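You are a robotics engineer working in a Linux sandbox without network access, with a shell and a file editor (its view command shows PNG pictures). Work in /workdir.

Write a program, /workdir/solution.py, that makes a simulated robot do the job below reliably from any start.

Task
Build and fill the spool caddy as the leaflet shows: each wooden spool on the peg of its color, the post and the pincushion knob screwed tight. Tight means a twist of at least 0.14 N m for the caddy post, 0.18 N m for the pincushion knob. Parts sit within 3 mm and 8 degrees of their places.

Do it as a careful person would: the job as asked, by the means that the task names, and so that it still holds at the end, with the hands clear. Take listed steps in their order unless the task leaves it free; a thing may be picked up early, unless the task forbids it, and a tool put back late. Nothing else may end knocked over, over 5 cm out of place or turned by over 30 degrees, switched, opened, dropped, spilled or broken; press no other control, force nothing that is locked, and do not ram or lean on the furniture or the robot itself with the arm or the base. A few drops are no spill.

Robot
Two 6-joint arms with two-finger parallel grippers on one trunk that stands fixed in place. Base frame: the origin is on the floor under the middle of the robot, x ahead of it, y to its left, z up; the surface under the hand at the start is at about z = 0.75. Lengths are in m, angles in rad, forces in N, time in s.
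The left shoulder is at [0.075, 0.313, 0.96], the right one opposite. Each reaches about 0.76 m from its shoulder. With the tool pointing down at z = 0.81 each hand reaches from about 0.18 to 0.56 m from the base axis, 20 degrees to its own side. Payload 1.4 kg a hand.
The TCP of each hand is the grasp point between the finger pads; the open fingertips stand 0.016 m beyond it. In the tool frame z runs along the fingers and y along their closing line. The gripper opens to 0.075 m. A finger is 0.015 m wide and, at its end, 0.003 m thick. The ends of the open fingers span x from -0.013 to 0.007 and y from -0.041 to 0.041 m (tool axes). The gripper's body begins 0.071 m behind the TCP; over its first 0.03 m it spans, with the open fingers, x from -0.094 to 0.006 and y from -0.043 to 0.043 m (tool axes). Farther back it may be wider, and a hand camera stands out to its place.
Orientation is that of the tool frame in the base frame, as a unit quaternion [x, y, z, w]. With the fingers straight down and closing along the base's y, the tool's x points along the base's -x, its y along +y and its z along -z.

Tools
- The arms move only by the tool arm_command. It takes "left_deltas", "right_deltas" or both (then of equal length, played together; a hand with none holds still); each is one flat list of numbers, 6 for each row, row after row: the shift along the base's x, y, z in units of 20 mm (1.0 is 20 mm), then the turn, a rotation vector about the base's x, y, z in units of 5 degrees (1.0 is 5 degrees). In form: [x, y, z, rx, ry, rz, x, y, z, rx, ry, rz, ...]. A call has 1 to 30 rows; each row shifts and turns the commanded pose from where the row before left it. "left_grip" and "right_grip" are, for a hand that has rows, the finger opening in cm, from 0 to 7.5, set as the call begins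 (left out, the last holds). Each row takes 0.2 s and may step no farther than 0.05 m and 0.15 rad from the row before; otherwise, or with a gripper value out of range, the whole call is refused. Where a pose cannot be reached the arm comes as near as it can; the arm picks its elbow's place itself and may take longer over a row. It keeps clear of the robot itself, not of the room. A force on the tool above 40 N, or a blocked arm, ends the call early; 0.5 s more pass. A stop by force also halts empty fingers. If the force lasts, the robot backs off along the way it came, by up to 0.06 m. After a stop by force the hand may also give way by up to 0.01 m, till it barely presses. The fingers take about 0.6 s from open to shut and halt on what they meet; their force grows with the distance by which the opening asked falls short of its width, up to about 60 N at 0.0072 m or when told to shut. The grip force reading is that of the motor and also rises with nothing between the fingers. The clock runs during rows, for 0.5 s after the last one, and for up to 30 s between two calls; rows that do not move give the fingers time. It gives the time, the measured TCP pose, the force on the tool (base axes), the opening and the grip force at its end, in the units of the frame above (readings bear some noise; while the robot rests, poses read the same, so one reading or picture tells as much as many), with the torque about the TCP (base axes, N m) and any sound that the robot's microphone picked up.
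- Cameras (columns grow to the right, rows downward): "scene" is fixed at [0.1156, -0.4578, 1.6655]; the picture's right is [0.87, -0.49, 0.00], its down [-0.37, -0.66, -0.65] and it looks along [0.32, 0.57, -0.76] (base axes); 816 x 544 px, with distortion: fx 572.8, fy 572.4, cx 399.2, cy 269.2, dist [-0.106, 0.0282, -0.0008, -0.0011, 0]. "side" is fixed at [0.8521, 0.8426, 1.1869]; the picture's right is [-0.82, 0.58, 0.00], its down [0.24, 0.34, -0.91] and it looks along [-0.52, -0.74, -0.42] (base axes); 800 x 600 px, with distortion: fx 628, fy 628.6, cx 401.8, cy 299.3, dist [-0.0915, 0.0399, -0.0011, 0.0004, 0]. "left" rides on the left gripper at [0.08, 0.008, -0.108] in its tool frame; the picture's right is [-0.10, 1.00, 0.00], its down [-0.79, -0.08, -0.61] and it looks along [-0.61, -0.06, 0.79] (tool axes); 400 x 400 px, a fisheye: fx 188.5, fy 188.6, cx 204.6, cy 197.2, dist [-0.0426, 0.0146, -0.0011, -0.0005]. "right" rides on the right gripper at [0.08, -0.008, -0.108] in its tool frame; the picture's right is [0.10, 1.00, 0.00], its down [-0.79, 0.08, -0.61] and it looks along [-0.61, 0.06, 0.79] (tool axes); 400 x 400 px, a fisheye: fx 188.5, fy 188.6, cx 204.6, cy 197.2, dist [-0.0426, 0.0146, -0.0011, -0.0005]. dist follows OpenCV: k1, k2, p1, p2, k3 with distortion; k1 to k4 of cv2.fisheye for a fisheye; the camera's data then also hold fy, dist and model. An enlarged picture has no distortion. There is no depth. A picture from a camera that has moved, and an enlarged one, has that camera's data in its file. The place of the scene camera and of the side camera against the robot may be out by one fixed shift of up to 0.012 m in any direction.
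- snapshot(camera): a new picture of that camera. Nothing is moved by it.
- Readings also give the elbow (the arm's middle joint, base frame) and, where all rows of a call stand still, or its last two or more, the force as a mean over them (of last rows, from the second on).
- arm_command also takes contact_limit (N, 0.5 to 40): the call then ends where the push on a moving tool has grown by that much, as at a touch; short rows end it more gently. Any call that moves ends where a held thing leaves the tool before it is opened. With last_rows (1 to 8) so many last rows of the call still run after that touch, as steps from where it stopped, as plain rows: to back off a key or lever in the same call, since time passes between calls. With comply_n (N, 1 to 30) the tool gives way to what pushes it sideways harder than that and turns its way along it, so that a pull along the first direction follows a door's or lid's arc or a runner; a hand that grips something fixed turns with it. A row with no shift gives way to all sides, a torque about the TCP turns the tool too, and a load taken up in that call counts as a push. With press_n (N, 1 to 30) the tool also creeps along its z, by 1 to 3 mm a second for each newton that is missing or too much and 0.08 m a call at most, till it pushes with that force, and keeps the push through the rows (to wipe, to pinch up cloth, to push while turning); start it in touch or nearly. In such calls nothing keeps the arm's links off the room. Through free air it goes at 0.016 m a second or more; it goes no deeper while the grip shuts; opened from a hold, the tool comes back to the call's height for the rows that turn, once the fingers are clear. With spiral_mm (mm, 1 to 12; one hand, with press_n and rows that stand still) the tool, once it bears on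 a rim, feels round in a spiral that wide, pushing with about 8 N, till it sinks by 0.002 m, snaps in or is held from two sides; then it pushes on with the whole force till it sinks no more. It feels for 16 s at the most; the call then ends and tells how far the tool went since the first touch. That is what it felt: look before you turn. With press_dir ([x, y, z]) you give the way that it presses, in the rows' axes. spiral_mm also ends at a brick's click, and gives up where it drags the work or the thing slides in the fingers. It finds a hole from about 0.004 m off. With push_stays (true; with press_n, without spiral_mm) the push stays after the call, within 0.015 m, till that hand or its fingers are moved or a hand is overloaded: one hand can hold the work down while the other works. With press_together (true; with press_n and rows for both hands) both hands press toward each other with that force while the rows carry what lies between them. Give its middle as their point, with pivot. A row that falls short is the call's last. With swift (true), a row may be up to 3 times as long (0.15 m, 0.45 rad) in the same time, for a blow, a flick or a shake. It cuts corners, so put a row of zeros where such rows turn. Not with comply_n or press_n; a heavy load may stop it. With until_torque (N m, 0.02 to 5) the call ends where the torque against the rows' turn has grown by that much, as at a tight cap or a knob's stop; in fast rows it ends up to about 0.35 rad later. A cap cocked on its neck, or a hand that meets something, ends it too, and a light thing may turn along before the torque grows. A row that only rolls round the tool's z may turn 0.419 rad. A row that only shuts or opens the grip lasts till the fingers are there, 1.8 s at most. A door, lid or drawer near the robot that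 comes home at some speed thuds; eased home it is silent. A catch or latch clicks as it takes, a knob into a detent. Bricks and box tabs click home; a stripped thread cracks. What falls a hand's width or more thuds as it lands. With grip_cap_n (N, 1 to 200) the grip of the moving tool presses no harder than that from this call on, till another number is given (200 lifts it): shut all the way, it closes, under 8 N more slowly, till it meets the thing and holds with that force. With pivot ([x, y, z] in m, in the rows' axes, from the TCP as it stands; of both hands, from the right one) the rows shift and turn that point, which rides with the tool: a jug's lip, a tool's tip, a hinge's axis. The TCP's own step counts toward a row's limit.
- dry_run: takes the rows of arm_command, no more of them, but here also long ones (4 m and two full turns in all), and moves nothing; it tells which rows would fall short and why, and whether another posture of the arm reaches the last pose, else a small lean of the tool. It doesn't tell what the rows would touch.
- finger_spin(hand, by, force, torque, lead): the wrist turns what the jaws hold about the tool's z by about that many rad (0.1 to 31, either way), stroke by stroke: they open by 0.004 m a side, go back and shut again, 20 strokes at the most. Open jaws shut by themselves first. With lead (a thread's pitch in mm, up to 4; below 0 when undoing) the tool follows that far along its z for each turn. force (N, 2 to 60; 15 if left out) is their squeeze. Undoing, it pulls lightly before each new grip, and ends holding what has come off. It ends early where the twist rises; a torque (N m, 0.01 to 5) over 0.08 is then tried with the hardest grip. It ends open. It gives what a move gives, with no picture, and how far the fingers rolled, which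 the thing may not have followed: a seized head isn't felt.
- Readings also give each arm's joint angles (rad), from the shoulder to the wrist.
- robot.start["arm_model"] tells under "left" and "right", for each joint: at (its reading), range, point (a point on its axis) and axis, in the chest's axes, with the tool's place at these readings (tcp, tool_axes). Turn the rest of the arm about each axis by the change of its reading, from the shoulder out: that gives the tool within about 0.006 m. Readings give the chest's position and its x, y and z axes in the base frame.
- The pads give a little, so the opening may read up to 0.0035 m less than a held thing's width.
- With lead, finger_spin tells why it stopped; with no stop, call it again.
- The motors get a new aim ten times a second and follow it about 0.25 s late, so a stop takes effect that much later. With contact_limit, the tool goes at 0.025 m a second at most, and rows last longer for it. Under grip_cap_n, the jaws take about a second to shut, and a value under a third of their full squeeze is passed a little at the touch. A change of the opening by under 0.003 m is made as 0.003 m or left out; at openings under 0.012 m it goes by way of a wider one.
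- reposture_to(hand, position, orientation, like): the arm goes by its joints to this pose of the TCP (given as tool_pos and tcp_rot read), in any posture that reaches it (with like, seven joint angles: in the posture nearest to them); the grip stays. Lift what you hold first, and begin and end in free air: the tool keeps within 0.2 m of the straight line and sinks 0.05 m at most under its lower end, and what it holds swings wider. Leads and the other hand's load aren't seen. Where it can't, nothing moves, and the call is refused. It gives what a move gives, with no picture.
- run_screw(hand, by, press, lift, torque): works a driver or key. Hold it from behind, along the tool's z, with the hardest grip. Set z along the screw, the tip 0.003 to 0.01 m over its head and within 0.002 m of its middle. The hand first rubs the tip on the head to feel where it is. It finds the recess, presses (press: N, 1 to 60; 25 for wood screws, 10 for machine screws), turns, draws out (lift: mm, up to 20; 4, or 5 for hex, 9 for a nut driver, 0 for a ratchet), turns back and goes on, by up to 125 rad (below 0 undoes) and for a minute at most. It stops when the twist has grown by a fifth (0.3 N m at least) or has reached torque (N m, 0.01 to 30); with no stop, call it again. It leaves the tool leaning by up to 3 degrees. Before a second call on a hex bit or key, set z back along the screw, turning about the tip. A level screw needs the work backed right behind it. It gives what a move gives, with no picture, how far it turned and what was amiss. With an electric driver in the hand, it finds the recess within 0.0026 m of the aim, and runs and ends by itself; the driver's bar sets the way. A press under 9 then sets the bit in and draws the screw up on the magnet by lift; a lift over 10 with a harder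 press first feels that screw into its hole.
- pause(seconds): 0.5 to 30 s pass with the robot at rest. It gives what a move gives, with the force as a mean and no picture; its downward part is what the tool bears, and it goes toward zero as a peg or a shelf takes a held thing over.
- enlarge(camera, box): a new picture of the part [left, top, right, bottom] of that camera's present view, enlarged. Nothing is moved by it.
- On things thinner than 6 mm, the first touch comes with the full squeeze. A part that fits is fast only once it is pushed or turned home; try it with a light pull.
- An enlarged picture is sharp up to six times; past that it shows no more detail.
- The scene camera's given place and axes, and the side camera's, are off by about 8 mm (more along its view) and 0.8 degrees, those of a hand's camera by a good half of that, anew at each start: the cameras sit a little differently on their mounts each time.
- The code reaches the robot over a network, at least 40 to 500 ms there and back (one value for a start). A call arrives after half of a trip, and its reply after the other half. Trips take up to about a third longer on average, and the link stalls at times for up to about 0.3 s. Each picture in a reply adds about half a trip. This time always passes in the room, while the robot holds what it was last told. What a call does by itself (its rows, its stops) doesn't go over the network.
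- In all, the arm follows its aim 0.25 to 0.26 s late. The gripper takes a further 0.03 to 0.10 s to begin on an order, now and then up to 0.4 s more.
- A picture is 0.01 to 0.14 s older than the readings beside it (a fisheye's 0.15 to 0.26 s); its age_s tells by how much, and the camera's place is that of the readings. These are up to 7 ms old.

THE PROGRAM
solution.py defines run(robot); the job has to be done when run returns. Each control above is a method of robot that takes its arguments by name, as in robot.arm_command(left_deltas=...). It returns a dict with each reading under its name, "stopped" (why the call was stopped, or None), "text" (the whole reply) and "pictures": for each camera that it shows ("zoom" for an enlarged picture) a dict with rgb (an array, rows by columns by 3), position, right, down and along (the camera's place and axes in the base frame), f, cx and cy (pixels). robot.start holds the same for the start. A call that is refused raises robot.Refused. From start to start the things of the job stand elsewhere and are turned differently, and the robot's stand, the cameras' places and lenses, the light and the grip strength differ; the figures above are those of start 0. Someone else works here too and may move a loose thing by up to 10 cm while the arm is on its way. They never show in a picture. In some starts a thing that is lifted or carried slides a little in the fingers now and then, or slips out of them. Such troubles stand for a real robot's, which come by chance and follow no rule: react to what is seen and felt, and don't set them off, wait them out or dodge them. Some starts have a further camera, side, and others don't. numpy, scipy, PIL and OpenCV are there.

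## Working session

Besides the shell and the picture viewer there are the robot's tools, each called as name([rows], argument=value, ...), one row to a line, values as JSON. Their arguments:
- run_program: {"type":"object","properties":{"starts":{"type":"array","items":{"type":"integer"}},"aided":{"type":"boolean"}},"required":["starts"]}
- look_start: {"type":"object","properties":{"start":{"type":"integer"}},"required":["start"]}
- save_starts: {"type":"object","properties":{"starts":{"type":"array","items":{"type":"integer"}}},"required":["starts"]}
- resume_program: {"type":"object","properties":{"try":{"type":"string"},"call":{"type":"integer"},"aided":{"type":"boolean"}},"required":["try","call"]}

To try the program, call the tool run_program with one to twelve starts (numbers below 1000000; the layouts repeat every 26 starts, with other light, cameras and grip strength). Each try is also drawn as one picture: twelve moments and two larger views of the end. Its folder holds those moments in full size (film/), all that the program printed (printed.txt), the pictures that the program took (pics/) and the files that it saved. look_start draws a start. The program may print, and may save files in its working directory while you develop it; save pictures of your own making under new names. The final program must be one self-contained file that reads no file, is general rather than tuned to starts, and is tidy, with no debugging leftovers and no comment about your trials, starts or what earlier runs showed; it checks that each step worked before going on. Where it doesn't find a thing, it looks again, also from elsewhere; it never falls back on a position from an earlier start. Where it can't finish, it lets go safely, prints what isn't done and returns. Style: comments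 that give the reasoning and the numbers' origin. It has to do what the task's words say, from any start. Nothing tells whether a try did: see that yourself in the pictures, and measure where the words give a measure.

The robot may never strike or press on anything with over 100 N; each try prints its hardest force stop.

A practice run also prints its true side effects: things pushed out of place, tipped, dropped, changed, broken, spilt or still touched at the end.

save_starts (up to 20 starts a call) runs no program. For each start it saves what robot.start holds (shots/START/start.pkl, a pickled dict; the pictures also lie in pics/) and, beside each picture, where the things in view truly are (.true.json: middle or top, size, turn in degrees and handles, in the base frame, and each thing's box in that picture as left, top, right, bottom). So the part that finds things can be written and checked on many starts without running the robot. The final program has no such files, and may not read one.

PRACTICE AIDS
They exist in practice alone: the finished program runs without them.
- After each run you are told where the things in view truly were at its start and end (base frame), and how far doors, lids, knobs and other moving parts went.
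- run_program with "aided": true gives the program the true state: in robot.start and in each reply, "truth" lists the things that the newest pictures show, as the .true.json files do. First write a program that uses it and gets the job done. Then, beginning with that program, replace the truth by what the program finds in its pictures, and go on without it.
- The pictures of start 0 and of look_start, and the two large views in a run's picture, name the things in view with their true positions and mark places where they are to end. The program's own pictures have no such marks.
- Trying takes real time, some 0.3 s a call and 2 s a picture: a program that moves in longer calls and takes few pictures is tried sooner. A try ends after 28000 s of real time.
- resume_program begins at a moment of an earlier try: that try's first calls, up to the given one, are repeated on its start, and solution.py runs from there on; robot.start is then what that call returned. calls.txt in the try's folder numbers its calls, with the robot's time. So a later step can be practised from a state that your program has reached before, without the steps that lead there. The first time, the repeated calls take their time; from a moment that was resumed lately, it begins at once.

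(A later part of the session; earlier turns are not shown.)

```bash
cd /workdir && wc -l src/*.py && cat src/40_arm.py src/50_rig.py
```

```text
   123 src/10_geometry.py
   205 src/20_shapes.py
   196 src/30_vision.py
   181 src/35_finding.py
   228 src/40_arm.py
    42 src/45_calibration.py
   112 src/50_rig.py
   157 src/55_world.py
   334 src/60_planning.py
   254 src/65_lookout.py
   309 src/70_job.py
  2141 total

# ---------------------------------------------------------------------------------------------
# The arms. Lengths are those of robot.start["arm_model"]. Joints are counted alike for both
# arms: yaw, three pitches, wrist yaw and roll, all zero with the upper arm upright and the
# forearm and fingers pointing ahead.
# ---------------------------------------------------------------------------------------------

SHOULDER_OUT, UPPER_ARM, FOREARM, WRIST_LINK = 0.02, 0.264, (0.245, 0.06), 0.0741
WRIST_TO_TOOL = shift(x=0.1662, z=-0.044) @ turn(1, np.pi / 2)
# The arm's ranges less a margin. The elbow stays 18 degrees short of straight: near full
# stretch the robot's own solver hunts, and the hand wanders by centimetres.
JOINT_LOW = np.array([-1.9, -1.45, -1.02, -1.47, -1.35, -1.98])
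JOINT_HIGH = np.array([1.9, 1.98, 1.35, 1.47, 1.35, 1.98])
# Friction and play make a joint stop short, by an amount that repeats only if it always arrives
# slowly and from the same side. So exact moves begin at this offset from their goal: about 13 mm
# above it, with the sideways shifts of shoulder and wrist cancelling.
LEAD_IN = np.array([0.012, -0.028, -0.012, 0.032, -0.03, 0.024])
# Friction holds a joint while its command is near EASY ahead of it. Eased along, it goes in jerks of JERK.
EASY, JERK = np.array([0, 2, -4, -1.5, 0, 0]) * 1e-3, np.array([3, 5, 4, 13, 7, 10]) * 1e-3

# The motors act as springs (N m/rad); with these figures the force read is the force asked, to 2 N.
STIFFNESS = np.array([80.0, 80.0, 80.0, 10.0, 10.0, 10.0])
# How far the links give for each N m and half the play of each gear (rad), as calibration usually finds them.
USUAL_SAG, USUAL_PLAY = np.array([0, 0.75, 1.4, 5.5, 7.0, 0]) * 1e-3, np.array([3.0, 1.3, 0.4, 0.7, 1.9, 1.0]) * 1e-3
PAD = shift(z=0.010)        # the middle of what the pads bear on, in the tool frame
WIDEST = 0.075


def hand_balls(opening):
    """The hand as balls (x, y, z, radius) in the tool frame, in clusters of eight.

    Fingers follow their outline; body and camera are as the task gives them.
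    """
    z, across, outer = grid([16, 12, 7, 2, -4, -12, -21, -32, -44, -57, -69], np.linspace(0, 1, 4), [0, 1])
    flare = np.interp(z, [-57, -20.9, 12.15, 16], [-93, -34.7, -8.9, 3])
    thickness = np.interp(z, [-57, -40.9, -12.4, 14.1, 16], [24, 19.4, 7.8, 3, 2])
    fingers = both_fingers(np.c_[6 + across * (flare - 6), outer * thickness, z] * MM, opening)
    fingers = np.c_[np.vstack(fingers), np.tile(np.clip(0.06 * (2 - z), 0, 4), 2) * MM]
    z, around = grid([-95, -135], np.arange(8) * np.pi / 4)
    body = np.c_[-44 + 28 * np.cos(around), 28 * np.sin(around), z, 24 + 0 * z]
    camera_and_wrist = [(80, 0, -110, 17), (60, 0, -112, 12), (42, 0, -112, 12), (24, 0, -112, 12),
                        (-44, 0, -166, 45), (-44, 0, -190, 45), (-44, 0, -215, 45), (-44, 0, -240, 45)]
    return np.r_[fingers, np.r_[body, camera_and_wrist] * MM]


def links(q, mount):
    """Frames of the six joints, then the tool's pose."""
    q = np.moveaxis(q, -1, 0)
    steps = (turn(2, q[0]), shift(x=SHOULDER_OUT) @ turn(1, q[1]), shift(z=UPPER_ARM) @ turn(1, q[2]),
             shift(x=FOREARM[0], z=FOREARM[1]) @ turn(1, q[3]), shift(x=WRIST_LINK) @ turn(2, q[4]),
             turn(0, q[5]), WRIST_TO_TOOL)
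    frames = [pose(position=mount)]
    for step in steps:
        frames.append(frames[-1] @ step)
    return frames[1:]


def joints_for(T, mount):
    """Joints that put the tool at T with the elbow up; a straight elbow where T is out of reach."""
    wrist = T @ inverse(WRIST_TO_TOOL)
    x, y, z = np.moveaxis(wrist[..., :3, 3] - mount, -1, 0)
    yaw = np.arctan2(y, x)
    wrist = turn(2, -yaw) @ wrist
    side, pitch = np.arcsin(np.clip(wrist[..., 1, 0], -1, 1)), np.arctan2(-wrist[..., 2, 0], wrist[..., 0, 0])
    wrist = turn(2, -side) @ turn(1, -pitch) @ wrist
    x, z = np.hypot(x, y) - SHOULDER_OUT - WRIST_LINK * np.cos(pitch), z + WRIST_LINK * np.sin(pitch)
    span, forearm = np.hypot(x, z), np.hypot(*FOREARM)
    shoulder = np.arctan2(x, z) - np.arccos(np.clip((span ** 2 + UPPER_ARM ** 2 - forearm ** 2) / (2 * span * UPPER_ARM), -1, 1))
    both = np.arctan2(FOREARM[1], FOREARM[0]) - np.arctan2(z - UPPER_ARM * np.cos(shoulder), x - UPPER_ARM * np.sin(shoulder))
    return np.stack([yaw, shoulder, both - shoulder, wrap(pitch - both), side,
                     np.arctan2(wrist[..., 2, 1], wrist[..., 1, 1])], -1)


def gravity_load(q):
    """Torque of the arm's weight on each joint (N m), from rough masses; only its trend matters."""
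    frames = links(q, np.zeros(3))
    places = [frame[..., :3, 3] for frame in frames]
    lumps = [(1.47, (places[1] + places[2]) / 2), (0.98, (places[2] + places[3]) / 2), (0.47, (places[3] + places[4]) / 2),
             (0.4, places[4]), (0.7, carry(frames[6], np.array([[-0.03, 0, -0.09]]))[..., 0, :])]
    load = np.zeros(np.shape(q))
    for joint, axis in ((1, 1), (2, 1), (3, 1), (4, 2), (5, 0)):
        moment = sum(mass * np.cross(place - places[joint], -9.81 * UP) for mass, place in lumps[joint - 1:])
        load[..., joint] = (moment * frames[joint][..., :3, axis]).sum(-1)
    return load


def camera_pose(picture):
    axes = np.array([picture['right'], picture['down'], picture['along']], float).T
    return pose(Rotation.from_matrix(axes).as_matrix(), picture['position'])


class Arm:
    """One arm: what its motors read, how its links truly stand, and what it was last told.

    A joint truly stands at reading + offset + sag * load - play * way, where way is the sign of
    its last motion, and the whole arm stands a little askew. Friction leaves the reading short of
    the command by lag. The figures below are typical ones; calibration and use refine them.
    """

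    def __init__(self, name, start):
        self.name, self.side = name, 1 if name == 'left' else -1
        self.mount = np.array([0.06, 0.3 * self.side, 0.96])
        self.offset, self.sag, self.play, self.askew = np.zeros(6), USUAL_SAG, USUAL_PLAY, np.eye(4)
        self.lag = np.array([6, 18, 16, 13.5, 13, 11]) * 1e-3
        self.way = np.ones(6)
        self.note(start)
        self.told, self.goal = self.read(self.q), self.q
        self.camera_read = inverse(self.told) @ camera_pose(start['pictures'][name])
        self.camera = self.camera_read      # its true place on the hand, once that is measured
        self.grip = self.opening
        # At home the hand is drawn back and high, out of the other's way, and its camera overlooks the table.
        home = pose(position=self.mount) @ turn(2, 0.45 * self.side) @ shift(0.24, 0, 0.08)
        self.home = joints_for(home @ tool_facing(-0.9 * self.side, 28 * DEG), self.mount)

    def note(self, reply):
        rotation = Rotation.from_quat(reply[self.name + '_tcp_rot']).as_matrix()
        self.q = joints_for(pose(rotation, reply[self.name + '_tool_pos']), self.mount)
        self.opening, self.force, self.moment = (np.array(reply[self.name + key]) for key in ('_opening', '_force', '_moment'))

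    def read(self, q):
        return links(q, self.mount)[-1]

    def bent(self, q):
        return q + self.offset + self.sag * gravity_load(q)

    def true(self, q):
        return self.askew @ self.read(self.bent(q))

    @property
    def now(self):
        """The reading with the play taken out: what goals are given in."""
        return self.q - self.play * self.way

    @property
    def tool(self):
        return self.true(self.now)

    @property
    def holding(self):
        """Whether something keeps the fingers from where they were told to go."""
        return self.opening > self.grip + 0.0025

    def solve(self, T):
        q = joints_for(inverse(self.askew) @ T, self.mount) - self.offset
        return q - self.sag * gravity_load(q)

    def margin(self, q):
        """How far (rad) the tightest joint is inside its range."""
        return np.minimum(q - JOINT_LOW, JOINT_HIGH - q).min(-1)

    def motion(self, q, point):
        """How a point that rides with the tool shifts and turns for each joint (6 joints x 6)."""
        rider = inverse(self.true(q)) @ pose(position=point)
        return between(self.true(q) @ rider, self.true(q + 1e-4 * np.eye(6)) @ rider) / 1e-4

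    def share(self, point, step, free, exact):
        """Changes of the free joints that come nearest to this step of a riding point, each part as exact as given."""
        effect = self.motion(self.now, point).T * free / exact[:, None]
        return np.linalg.solve(effect.T @ effect + np.eye(6) / 0.04 ** 2, effect.T @ (step / exact))

    def pressing(self, goals, point, force):
        """These goals, overdrawn so that the springs press straight down at point with this force."""
        return np.array([q - force * self.motion(q, point)[:, 2] / STIFFNESS for q in goals])

    def hulls(self):
        """Convex pieces that hold the arm as it stands, fingers first."""
        frames = self.askew @ np.array(links(self.bent(self.now), self.mount))
        root = np.array([(7, 27, -59), (7, 20, -71), (7, 0, -71), (-96, 0, -71), (-96, 0, -57), (-96, 20, -57)]) * MM
        pieces = [carry(frames[6], finger) for finger in both_fingers(np.r_[FINGER, root], self.opening)]
        around = np.arange(16) * np.pi / 4
        body = np.c_[-0.044 + 0.052 * np.cos(around), 0.052 * np.sin(around), np.repeat([-0.071, -0.19], 8)]
        camera = np.r_[ball(self.camera[:3, 3], 0.025), ball(-0.11 * UP, 0.015)]
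        joints = [ball(frame[:3, 3], 0.065) for frame in frames[[0, 2, 3, 4]]]
        return pieces + [np.r_[a, b] for a, b in zip(joints, joints[1:])] + [carry(frames[6], body), carry(frames[6], camera)]

    def line(self, T, speed=0.08, start=None):
        """Goals, one a row (0.2 s), that take the tool straight to T."""
        begin = self.true(self.goal) if start is None else start
        step = between(begin, T)
        count = int(max(length(step[:3]) / speed, length(step[3:]) / (5 * speed)) / 0.2) + 1
        return self.solve(nudged(begin, np.arange(1, count + 1)[:, None] / count * step))

    def sweep(self, q, start=None):
        """Goals that take the joints evenly to q, at the pace that a row allows."""
        begin = self.goal if start is None else start
        tools = self.read(np.linspace(begin, q, 21))
        steps = between(tools[:-1], tools[1:])
        count = int(20 * max(length(steps[:, :3]).max() / 0.036, length(steps[:, 3:]).max() / 0.115)) + 1
        return np.linspace(begin, q, count + 1)[1:]

    def led(self, goals):
        """Joint commands for these goals: each joint is led by its lag and play."""
        path = np.vstack([self.goal, goals])
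        commands = []
        for i, q in enumerate(goals):
            # A joint is turned round only for a motion that is worth it.
            ahead = path[i + 1:i + 6] - path[i]
            back = ((q - path[i]) * self.way < 0) & ((ahead * self.way).min(0) < -0.001)
            self.way = np.where(back, -self.way, self.way)
            commands.append(q + EASY + self.way * (self.play + self.lag))
        self.goal = goals[-1]
        return commands

    def rows(self, commands):
        """The rows of arm_command that lead through these joint commands, from the last one on."""
        told = [self.told]
        for T in self.read(np.array(commands)):
            step = between(told[-1], T)
            count = int(max(length(step[:3]) / 0.049, length(step[3:]) / 0.147)) + 1
            told += list(nudged(told[-1], np.arange(1, count + 1)[:, None] / count * step))
        self.told = told[-1]
        return between(np.array(told[:-1]), np.array(told[1:])) / np.repeat([0.02, 5 * DEG], 3)

    def learn_lag(self, short):
        """Takes in by how much the joints stopped short of their goals."""
        self.lag = np.clip(self.lag + 0.5 * np.clip(short, -0.008, 0.008), 0.002, 0.03)

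    def trim(self, miss, rates):
        """The change of one or two joints that takes most off a miss; rates tell what each joint does to it."""
        best = miss @ miss, np.zeros(6)
        for joints in combinations_with_replacement((0, 2, 3, 4, 5), 2):
            free = np.isin(np.arange(6), joints)
            change = -np.linalg.pinv(rates.T * free) @ miss
            change = free * np.sign(change) * np.maximum(np.abs(change), 0.7 * JERK)
            # Jerks and play scatter the outcome, and a tilt of 0.015 rad is as bad as a miss of 0.3 mm.
            left = np.r_[miss + change @ rates, free * (0.3 * JERK + self.play) * length(rates), change * 0.3 * MM / 0.015]
            best = min(best, (left @ left, change), key=lambda option: option[0])
        return best[1]


# ---------------------------------------------------------------------------------------------
# The robot as a whole: moving and taking pictures.
# ---------------------------------------------------------------------------------------------

def raw_pixels(lens, slopes):
    """Where rays with these slopes (x/z, y/z) fall in a camera's own, distorted picture."""
    r = np.maximum(length(slopes), 1e-9)[:, None]
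    k = lens.get('dist', np.zeros(2))
    angle = np.arctan(r) if lens.get('model') == 'fisheye' else np.minimum(r, 1.2)
    return slopes / r * angle * (1 + k[0] * angle ** 2 + k[1] * angle ** 4) * lens['f'] + [lens['cx'], lens['cy']]


class Rig:
    def __init__(self, robot):
        self.robot = robot
        self.arms = [Arm(name, robot.start) for name in ('left', 'right')]
        self.lenses = robot.start['pictures']
        self.fixed = {name: camera_pose(lens) for name, lens in self.lenses.items() if name in ('scene', 'side')}
        self.cameras = [name for name in ('scene', 'left', 'right', 'side') if name in self.lenses]

    def call(self, tool, **arguments):
        try:
            reply = getattr(self.robot, tool)(**arguments)
        except self.robot.Refused as refusal:
            raise Trouble(f'{tool} was refused: {refusal}') from refusal
        for arm in self.arms:
            arm.note(reply)
        return reply

    def send(self, arm, commands, grip=None):
        rows = arm.rows(commands)
        if grip is not None:
            arm.grip = float(np.clip(grip, 0, WIDEST))
        for part in np.array_split(rows, (len(rows) + 29) // 30):
            order = {arm.name + '_deltas': part.ravel().tolist()}
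            if grip is not None:
                order[arm.name + '_grip'], grip = 100 * arm.grip, None
            reply = self.call('arm_command', **order)
            if reply['stopped'] or 'out of reach' in reply['text']:
                self.regain(arm)
                raise Trouble(f"the {arm.name} arm was stopped: {reply['stopped'] or 'it cannot go on that way'}")

    def move(self, arm, goals=None, grip=None, settle=2):
        """Runs the arm through these goals and rests for settle rows; grip is the opening (m) from the start on."""
        commands = arm.led(np.array([arm.goal] if goals is None else goals))
        self.send(arm, commands + commands[-1:] * settle, grip)

    def jog(self, arm, change, rows=1):
        """Moves only the joints that are to change. All are left at ease, so that friction holds them."""
        before, way = arm.now, np.where(change, np.sign(change), arm.way)
        ease = arm.q + EASY + change + (way - arm.way) * arm.play
        pushes = np.linspace(ease - change, ease, rows + 1)[1:] + np.sign(change) * arm.lag
        self.send(arm, [*pushes, pushes[-1], pushes[-1], ease])
        arm.way = np.where((arm.now - before) * way > 0.0015, way, arm.way)
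        arm.goal = arm.now
        return arm.now - before

    def regain(self, arm):
        """Rows count from the last command, which is unknown after a stop; so give a known one."""
        arm.goal, arm.told = arm.now, shift(z=0.005) @ arm.read(arm.q)
        self.call('reposture_to', hand=arm.name, position=arm.told[:3, 3].tolist(),
                  orientation=Rotation.from_matrix(arm.told[:3, :3]).as_quat().tolist())

    def arrive(self, arm, q, before=(), grip=None):
        """Goes through the goals in before and comes to rest at q, by the lead-in."""
        via = q + LEAD_IN
        self.move(arm, [*before, *arm.sweep(via, before[-1] if len(before) else None), via, *np.linspace(via, q, 4)[1:]], grip)
        arm.learn_lag((q - arm.now) * arm.way)

    def cameras_from(self, arm):
        """All cameras, this arm's first."""
        return sorted(self.cameras, key=lambda name: name != arm.name)

    def camera(self, name):
        return self.fixed[name] if name in self.fixed else next(arm.tool @ arm.camera for arm in self.arms if arm.name == name)

    def enlarge(self, name, T, points):
        """An enlarged picture that holds these points, from the camera now at T."""
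        local = carry(inverse(T), points)
        slopes = np.clip(local[:, :2] / np.maximum(local[:, 2:], 0.02), -1.3, 1.3)
        (x0, y0), (x1, y1) = slopes.min(0), slopes.max(0)
        corners = raw_pixels(self.lenses[name], np.array([(x0, y0), (x0, y1), (x1, y0), (x1, y1)]))
        size = np.array(self.lenses[name]['rgb'].shape[1::-1])
        low = np.clip([corners[:2, 0].max(), corners[::2, 1].max()], 0, size)
        high = np.clip([corners[2:, 0].min(), corners[1::2, 1].min()], 0, size)
        half = np.maximum(high - low, size / 5.5) / 2       # past six times a picture only gets blurred
        middle = np.clip((low + high) / 2, half, size - half)
        box = [int(round(edge)) for edge in np.r_[middle - half, middle + half]]
        return self.robot.enlarge(camera=name, box=box)['pictures']['zoom']

    def look(self, name, points):
        """An enlarged view of these points."""
        picture = self.enlarge(name, self.camera(name), points)
        for arm in self.arms:
            if arm.name == name:
                # The picture's pose is a finer and later reading of the joints than the last reply.
                arm.q = joints_for(camera_pose(picture) @ inverse(arm.camera_read), arm.mount)
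        return self.masked(name, picture, points.mean(0))

    def masked(self, name, picture, point):
        """A view from the camera as it now stands, with the arms masked where they are in front of point."""
        view = View(picture, self.camera(name))
        for arm in self.arms:
            for piece in arm.hulls()[:2] if arm.name == name else arm.hulls():
                depths = (piece - view.eye) @ view.T[:3, 2]
                if arm.name == name:
                    view.cover(piece, 3)
                elif depths.min() > 0.02 and length(piece - view.eye).min() < length(point - view.eye):
                    view.cover(piece, int(2 * MM * view.scale(point)) + 1)
        return view
```

```bash
cd /workdir && cat src/70_job.py
```

```text
# ---------------------------------------------------------------------------------------------
# The job.
# ---------------------------------------------------------------------------------------------

SQUEEZE = 0.009     # asking for this much less than a part's width gives the full grip
GAP = 0.003         # a part is lined up this far above the tip of its peg
THREAD = 0.0032     # post and knob rest this high until they are screwed down, which takes three turns
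# How closely a correction has to meet the wanted shift (m) and turn (rad): tilt matters less than place.
EXACT = np.array([1e-4, 1e-4, 1e-4, 0.01, 0.01, 0.01])


def misplacement(part, T, target):
    """The step from the part's pose T to target. Only the tier's yaw counts, and that by quarter turns."""
    yaw = wrap(yaw_of(target) - yaw_of(T), np.pi / 2) if part.kind is TIER_KIND else 0.0
    return np.r_[target[:3, 3] - T[:3, 3], np.cross(T[:3, 2], UP)[:2], yaw]


class Job:
    def __init__(self, robot):
        self.rig, self.world = Rig(robot), World()
        self.planner = Planner(self.world, self.rig.arms)
        self.lookout = Lookout(self.rig, self.world, self.planner)
        self.surveyed = False
        self.carried = None     # the step whose part is in a hand
        self.upset = False      # whether something went wrong and has not been cleared up

    # Small moves.

    def hover(self, grasp):
        self.lookout.park(*(arm for arm in self.rig.arms if arm is not grasp.arm))
        self.lookout.go(grasp.arm, grasp.arm.solve(shift(z=HOVER) @ grasp.tool), grip=grasp.opening)

    def descend(self, arm, tool):
        q = arm.solve(tool)
        self.rig.arrive(arm, q, arm.line(arm.true(q + LEAD_IN), 0.06))

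    def rise(self, arm, by=HOVER, speed=0.06):
        self.rig.move(arm, arm.line(shift(z=by) @ arm.true(arm.goal), speed))

    def let_go(self, grasp):
        self.carried = None
        self.rig.move(grasp.arm, grip=grasp.width + LET_GO)
        self.rise(grasp.arm)

    # Taking a part and putting it somewhere.

    def take(self, step):
        """Picks the step's part up. False if a close look shows that the step has to be planned anew."""
        part, arm, before = step.part, step.grasp.arm, step.part.T
        self.hover(step.grasp)
        self.lookout.review(self.world.loose(part.middle, 0.22), self.rig.cameras_from(arm))
        step.grasp = grasp = self.planner.adjusted(part, step.grasp, before)
        if not grasp:
            return False
        self.descend(arm, grasp.tool)
        if (arm.tool - grasp.tool)[2, 3] > 0.005:
            raise Trouble(f'the hand does not get down to the {part.kind.name}')
        self.rig.move(arm, grip=grasp.width - SQUEEZE)
        if not arm.holding:
            self.lookout.mirages.append((part.kind, part.middle))
            part.T = None
            raise Trouble(f'the fingers missed the {part.kind.name}')
        # Along the pads the part sits off by as much as the hand did; across them it was centred.
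        grasp.held = pose(position=(inverse(arm.tool) @ grasp.tool)[:3, 3] * [1, 0, 1]) @ grasp.held
        self.carried = step
        self.rise(arm)
        grasp.held = self.lookout.in_hand(arm, part, grasp.held)
        return True

    def bring(self, step):
        """Carries the part to just above its goal. It may slide on the way, and the plan then follows."""
        part, grasp, arm = step.part, step.grasp, step.grasp.arm
        yaws = HEADINGS if tilt_of(step.goal) < 15 * DEG else np.array([0, -10, 10]) * DEG
        for _ in range(3):
            plan = self.planner.carrying(part, [grasp], step.goal, step.seat, yaws)
            if not plan:
                break
            above = shift(z=step.seat.peg + 0.014 if step.seat else 0.03) @ plan.goal
            self.lookout.go(arm, arm.solve(above @ inverse(grasp.held)), (part, grasp.held))
            planned, grasp.held = grasp.held, self.lookout.in_hand(arm, part, grasp.held)
            if length((planned - grasp.held)[:3, 3]) < 0.005 and length((planned - grasp.held)[:3, 2]) < 6 * DEG:
                step.goal = plan.goal
                return
        raise Trouble(f'the {part.kind.name} sits badly in the hand')

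    def set_down(self, step):
        """Sets the part on the ground, aiming a millimetre low so that it does not drop."""
        self.descend(step.grasp.arm, shift(z=-MM) @ step.goal @ inverse(step.grasp.held))
        step.part.T = step.goal
        self.let_go(step.grasp)

    def measure(self, step):
        """The step that would take the held part to its seat, and where its foot is."""
        arm = step.grasp.arm
        T, held = self.lookout.gauge(arm, step.part, step.seat, step.grasp.held) if arm.holding else (None, None)
        if T is None:
            raise Trouble(f'the {step.part.kind.name} is not to be seen in the hand')
        step.grasp.held = held
        return misplacement(step.part, T, step.seat.pose), (arm.tool @ held)[:3, 3]

    def line_up(self, step, aside):
        """Brings the part's bore over the peg, or aside of it toward the camera. Gives its height over the seat."""
        arm, exact = step.grasp.arm, EXACT * [1, 1, 1, 1, 1, 1 if step.part.kind is TIER_KIND else 100]
        for tries in range(7):
            move, foot = self.measure(step)
            height = -move[2]
            move[:3] += (step.seat.peg + GAP) * UP + aside * unit((self.rig.camera(arm.name)[:3, 3] - foot) * [1, 1, 0])
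            # Bores find their pegs from about 1.1 mm off.
            if length(move[:2]) < (0.45 if tries < 4 else 0.8) * MM and abs(move[2]) < 2 * MM and length(move[3:]) < (2 if tries < 4 else 3) * DEG:
                return height, foot
            if length(move[:3]) > 0.03 or length(move[3:]) > 12 * DEG:
                break
            # The shoulder's yaw has the most play, so it is left alone in small corrections.
            free = np.r_[length(move[:2]) > 0.004 or length(move[3:]) > 3 * DEG, np.ones(5)]
            self.rig.arrive(arm, np.where(free, arm.now + arm.share(foot, move, free, exact), arm.goal), led=free)
        raise Trouble(f'the {step.part.kind.name} cannot be lined up with its peg')

    def put_on(self, step):
        part, seat, arm = step.part, step.seat, step.grasp.arm
        for aside in 0.0, MM, -MM:
            height, foot = self.line_up(step, aside)
            # The first 5 mm onto the peg. A joint that would have to turn round, and so lose its place, stays still.
            down = np.r_[0, 0, seat.peg - 0.005 - height, 0, 0, 0]
            onward = arm.share(foot, down, np.ones(6), EXACT) * arm.way > 0
            self.rig.move(arm, np.linspace(arm.goal, arm.goal + arm.share(foot, down, onward, EXACT), 4)[1:])
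            move, _ = self.measure(step)
            if -move[2] < seat.peg - 0.0025 and length(move[:2]) < 0.0025:
                break
            self.rise(arm, 0.012)
        else:
            raise Trouble(f'the {part.kind.name} does not go onto its peg')
        self.rise(arm, move[2] + (THREAD if part.press else 0) - MM, 0.03)
        part.seat, part.T = seat, seat.pose
        self.let_go(step.grasp)
        self.inspect(arm, part, THREAD if part.press else 0.0)

    def inspect(self, arm, part, height):
        """Makes sure that a part which was let go sits on its seat, at this height."""
        T, _ = self.lookout.gauge(arm, part, part.seat)
        if T is None:
            self.lookout.park(arm)
            sits = self.lookout.confirm(part, self.rig.cameras)
        else:
            off = misplacement(part, T, shift(z=height) @ part.seat.pose)
            sits = length(off[:2]) < 2.5 * MM and abs(off[2]) < 2.5 * MM and length(off[3:]) < 6 * DEG
            part.T = part.seat.pose @ turn(2, -off[5])
        if not sits:
            part.seat, part.T = None, T
            raise Trouble(f'the {part.kind.name} does not sit right')

    # Turning, clockwise only: that is what tightens, so turning the caddy undoes nothing.

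    def reach_for(self, part):
        """Puts the open fingers round a seated part. Gives the grasp and how far a stroke from it can go."""
        for _ in range(3):
            (grasp, sweep), before = self.planner.turning(part), part.middle
            self.hover(grasp)
            self.lookout.locate_caddy(self.rig.cameras_from(grasp.arm))
            if length(part.middle - before) < 0.008:
                grasp.tool = pose(position=part.middle - before) @ grasp.tool
                self.descend(grasp.arm, grasp.tool)
                return grasp, sweep
        raise Trouble('the caddy does not stay in one place')

    def stroke(self, grasp, angle, press=0.0):
        """Grips, turns, lets go and comes back. Gives how far the caddy turned along."""
        arm, base, centre = grasp.arm, self.world.base, (grasp.tool @ PAD)[:3, 3]
        if length((base.T[:3, 3] - centre)[:2]) > 0.008:
            raise Trouble('the caddy has shifted')
        arc = arm.solve(about(centre, turn(2, np.linspace(0, -angle, int(angle / 0.11) + 2))) @ grasp.tool)
        self.rig.move(arm, grip=grasp.width - SQUEEZE, settle=1)
        if not arm.holding:
            raise Trouble('the fingers missed what they were to turn')
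        self.rig.move(arm, np.r_[arm.pressing(np.r_[arc[:1], arc, arc[-1:]], centre, press), arc[-1:]], settle=0)
        self.rig.move(arm, grip=grasp.opening, settle=1)
        self.rig.move(arm, arc[::-1], settle=1)
        yaw = yaw_of(base.T)
        self.lookout.locate_caddy(self.rig.cameras_from(arm), angle)
        return wrap(yaw - yaw_of(base.T))

    def screw(self, part):
        """Turns the part until the whole caddy turns with it, though it is pressed onto the table."""
        grasp, sweep = self.reach_for(part)
        for turned in np.arange(0, 6 * 360 * DEG, sweep):
            if self.stroke(grasp, sweep, part.press) > 25 * DEG:
                break
            # Long past three turns it is the fingers that slip, at about 0.3 N m or more. If the caddy
            # follows them once it is not pressed, that shows that the thread is home.
            if turned > 4 * 360 * DEG and self.stroke(grasp, sweep) > 25 * DEG:
                self.stroke(grasp, sweep, part.press)
                break
        else:
            raise Trouble(f'the {part.kind.name} does not get tight')
        self.rise(grasp.arm)
        T, _ = self.lookout.gauge(grasp.arm, part, part.seat)
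        if T is not None and (T - part.seat.pose)[2, 3] > THREAD / 2:
            raise Trouble(f'the {part.kind.name} binds before it is down')
        part.tight = True

    def turn_caddy(self, angle):
        grasp, sweep = self.reach_for(self.world.knob if self.world.knob.tight else self.world.post)
        while angle > 8 * DEG:
            # The hand's give and the slip of the pads lose about 4 degrees a stroke.
            turned = self.stroke(grasp, min(angle + 4 * DEG, sweep))
            if turned < 3 * DEG:
                raise Trouble('the caddy does not turn')
            angle -= turned
        self.rise(grasp.arm)

    # The whole.

    def install(self, part):
        """Takes a part to its seat in as many steps as that needs."""
        for steps in range(8):
            if part.seat:
                return part.done or self.screw(part)
            if part.T is None:
                self.lookout.hunt(part)
            # With each step taken, a more awkward move is accepted rather than yet another step.
            step = self.planner.next_step(part, 4 + steps) or self.planner.slack and self.planner.clearing(part)
            if not step:
                raise Trouble(f'no hand can get at the {part.kind.name}')
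            if step.spin:
                self.turn_caddy(step.spin)
            elif self.take(step):
                self.bring(step)
                self.put_on(step) if step.seat else self.set_down(step)
        raise Trouble(f'the {part.kind.name} does not get any nearer to its seat')

    def unload(self):
        """Sets down what a hand still holds after a mishap: on a free spot, or else where it was taken."""
        step, grasp, arm = self.carried, self.carried.grasp, self.carried.grasp.arm
        self.rig.move(arm)
        if not arm.holding:
            step.part.T, self.carried = None, None
            return
        self.rise(arm, 0.035)
        with suppress(Trouble):
            self.lookout.locate_caddy(self.rig.cameras)
            grasp.held = self.lookout.in_hand(arm, step.part, grasp.held)
        self.carried = self.planner.aside(step.part, [grasp]) or Step(step.part, grasp, grasp.tool @ grasp.held, 0.0)
        self.lookout.go(arm, arm.solve(shift(z=0.03) @ self.carried.goal @ inverse(grasp.held)), (step.part, grasp.held))
        self.set_down(self.carried)

    def recover(self):
        """Gets the hands empty and clear, and takes stock."""
        if self.carried:
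            self.unload()
        for arm in self.rig.arms:
            if arm.tool[2, 3] < TABLE + 0.2:
                if arm.holding:
                    self.rig.move(arm, grip=arm.opening + 0.004 + LET_GO)
                self.rise(arm)
        self.lookout.park(*self.rig.arms)
        if self.surveyed:
            self.lookout.locate_caddy(self.rig.cameras, np.pi / 2)
            self.lookout.review(self.world.loose(self.world.base.middle, np.inf), self.rig.cameras)
        self.upset = False

    def persist(self, task, *arguments, attempts=5):
        """Tries a task till it works, clearing up in between and planning a little differently each time."""
        for attempt in range(attempts):
            self.planner.whim, self.planner.slack = 0.4 * attempt, 0.002 * attempt
            try:
                if self.upset:
                    self.recover()
                task(*arguments)
                return True
            except Trouble as trouble:
                print(f'Setback: {trouble}.')
                self.upset = True
        return False

    def turn_back(self, yaw):
        """Turns the caddy on till it faces as it did."""
        angle = (yaw_of(self.world.base.T) - yaw) % (2 * np.pi)
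        if abs(wrap(angle)) > 20 * DEG:
            self.turn_caddy(angle)

    def run(self):
        world = self.world
        self.surveyed = self.persist(self.lookout.survey, attempts=3)
        if self.surveyed:
            yaw = yaw_of(world.base.T)
            # A second round makes up for what went wrong in the first, or was upset later.
            for _ in range(2):
                for part in world.parts:
                    if not part.done and world.ready_for(part):
                        self.persist(self.install, part)
                if world.knob.tight:
                    self.persist(self.turn_back, yaw)
                self.persist(self.check, attempts=2)
                if all(part.done for part in world.parts):
                    break
        undone = [part.kind.name for part in world.parts if not part.done]
        print('Not done: ' + ', '.join(undone) + '.' if undone else 'The caddy is built and filled.')

    def check(self):
        """With the hands clear, makes sure that all that only sits on its peg is still there."""
        self.recover()
        for part in self.world.parts:
            if part.seat and not part.press and part is not self.world.tier and not self.lookout.confirm(part, self.rig.cameras):
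                part.seat, part.T = None, None


def run(robot):
    Job(robot).run()
```

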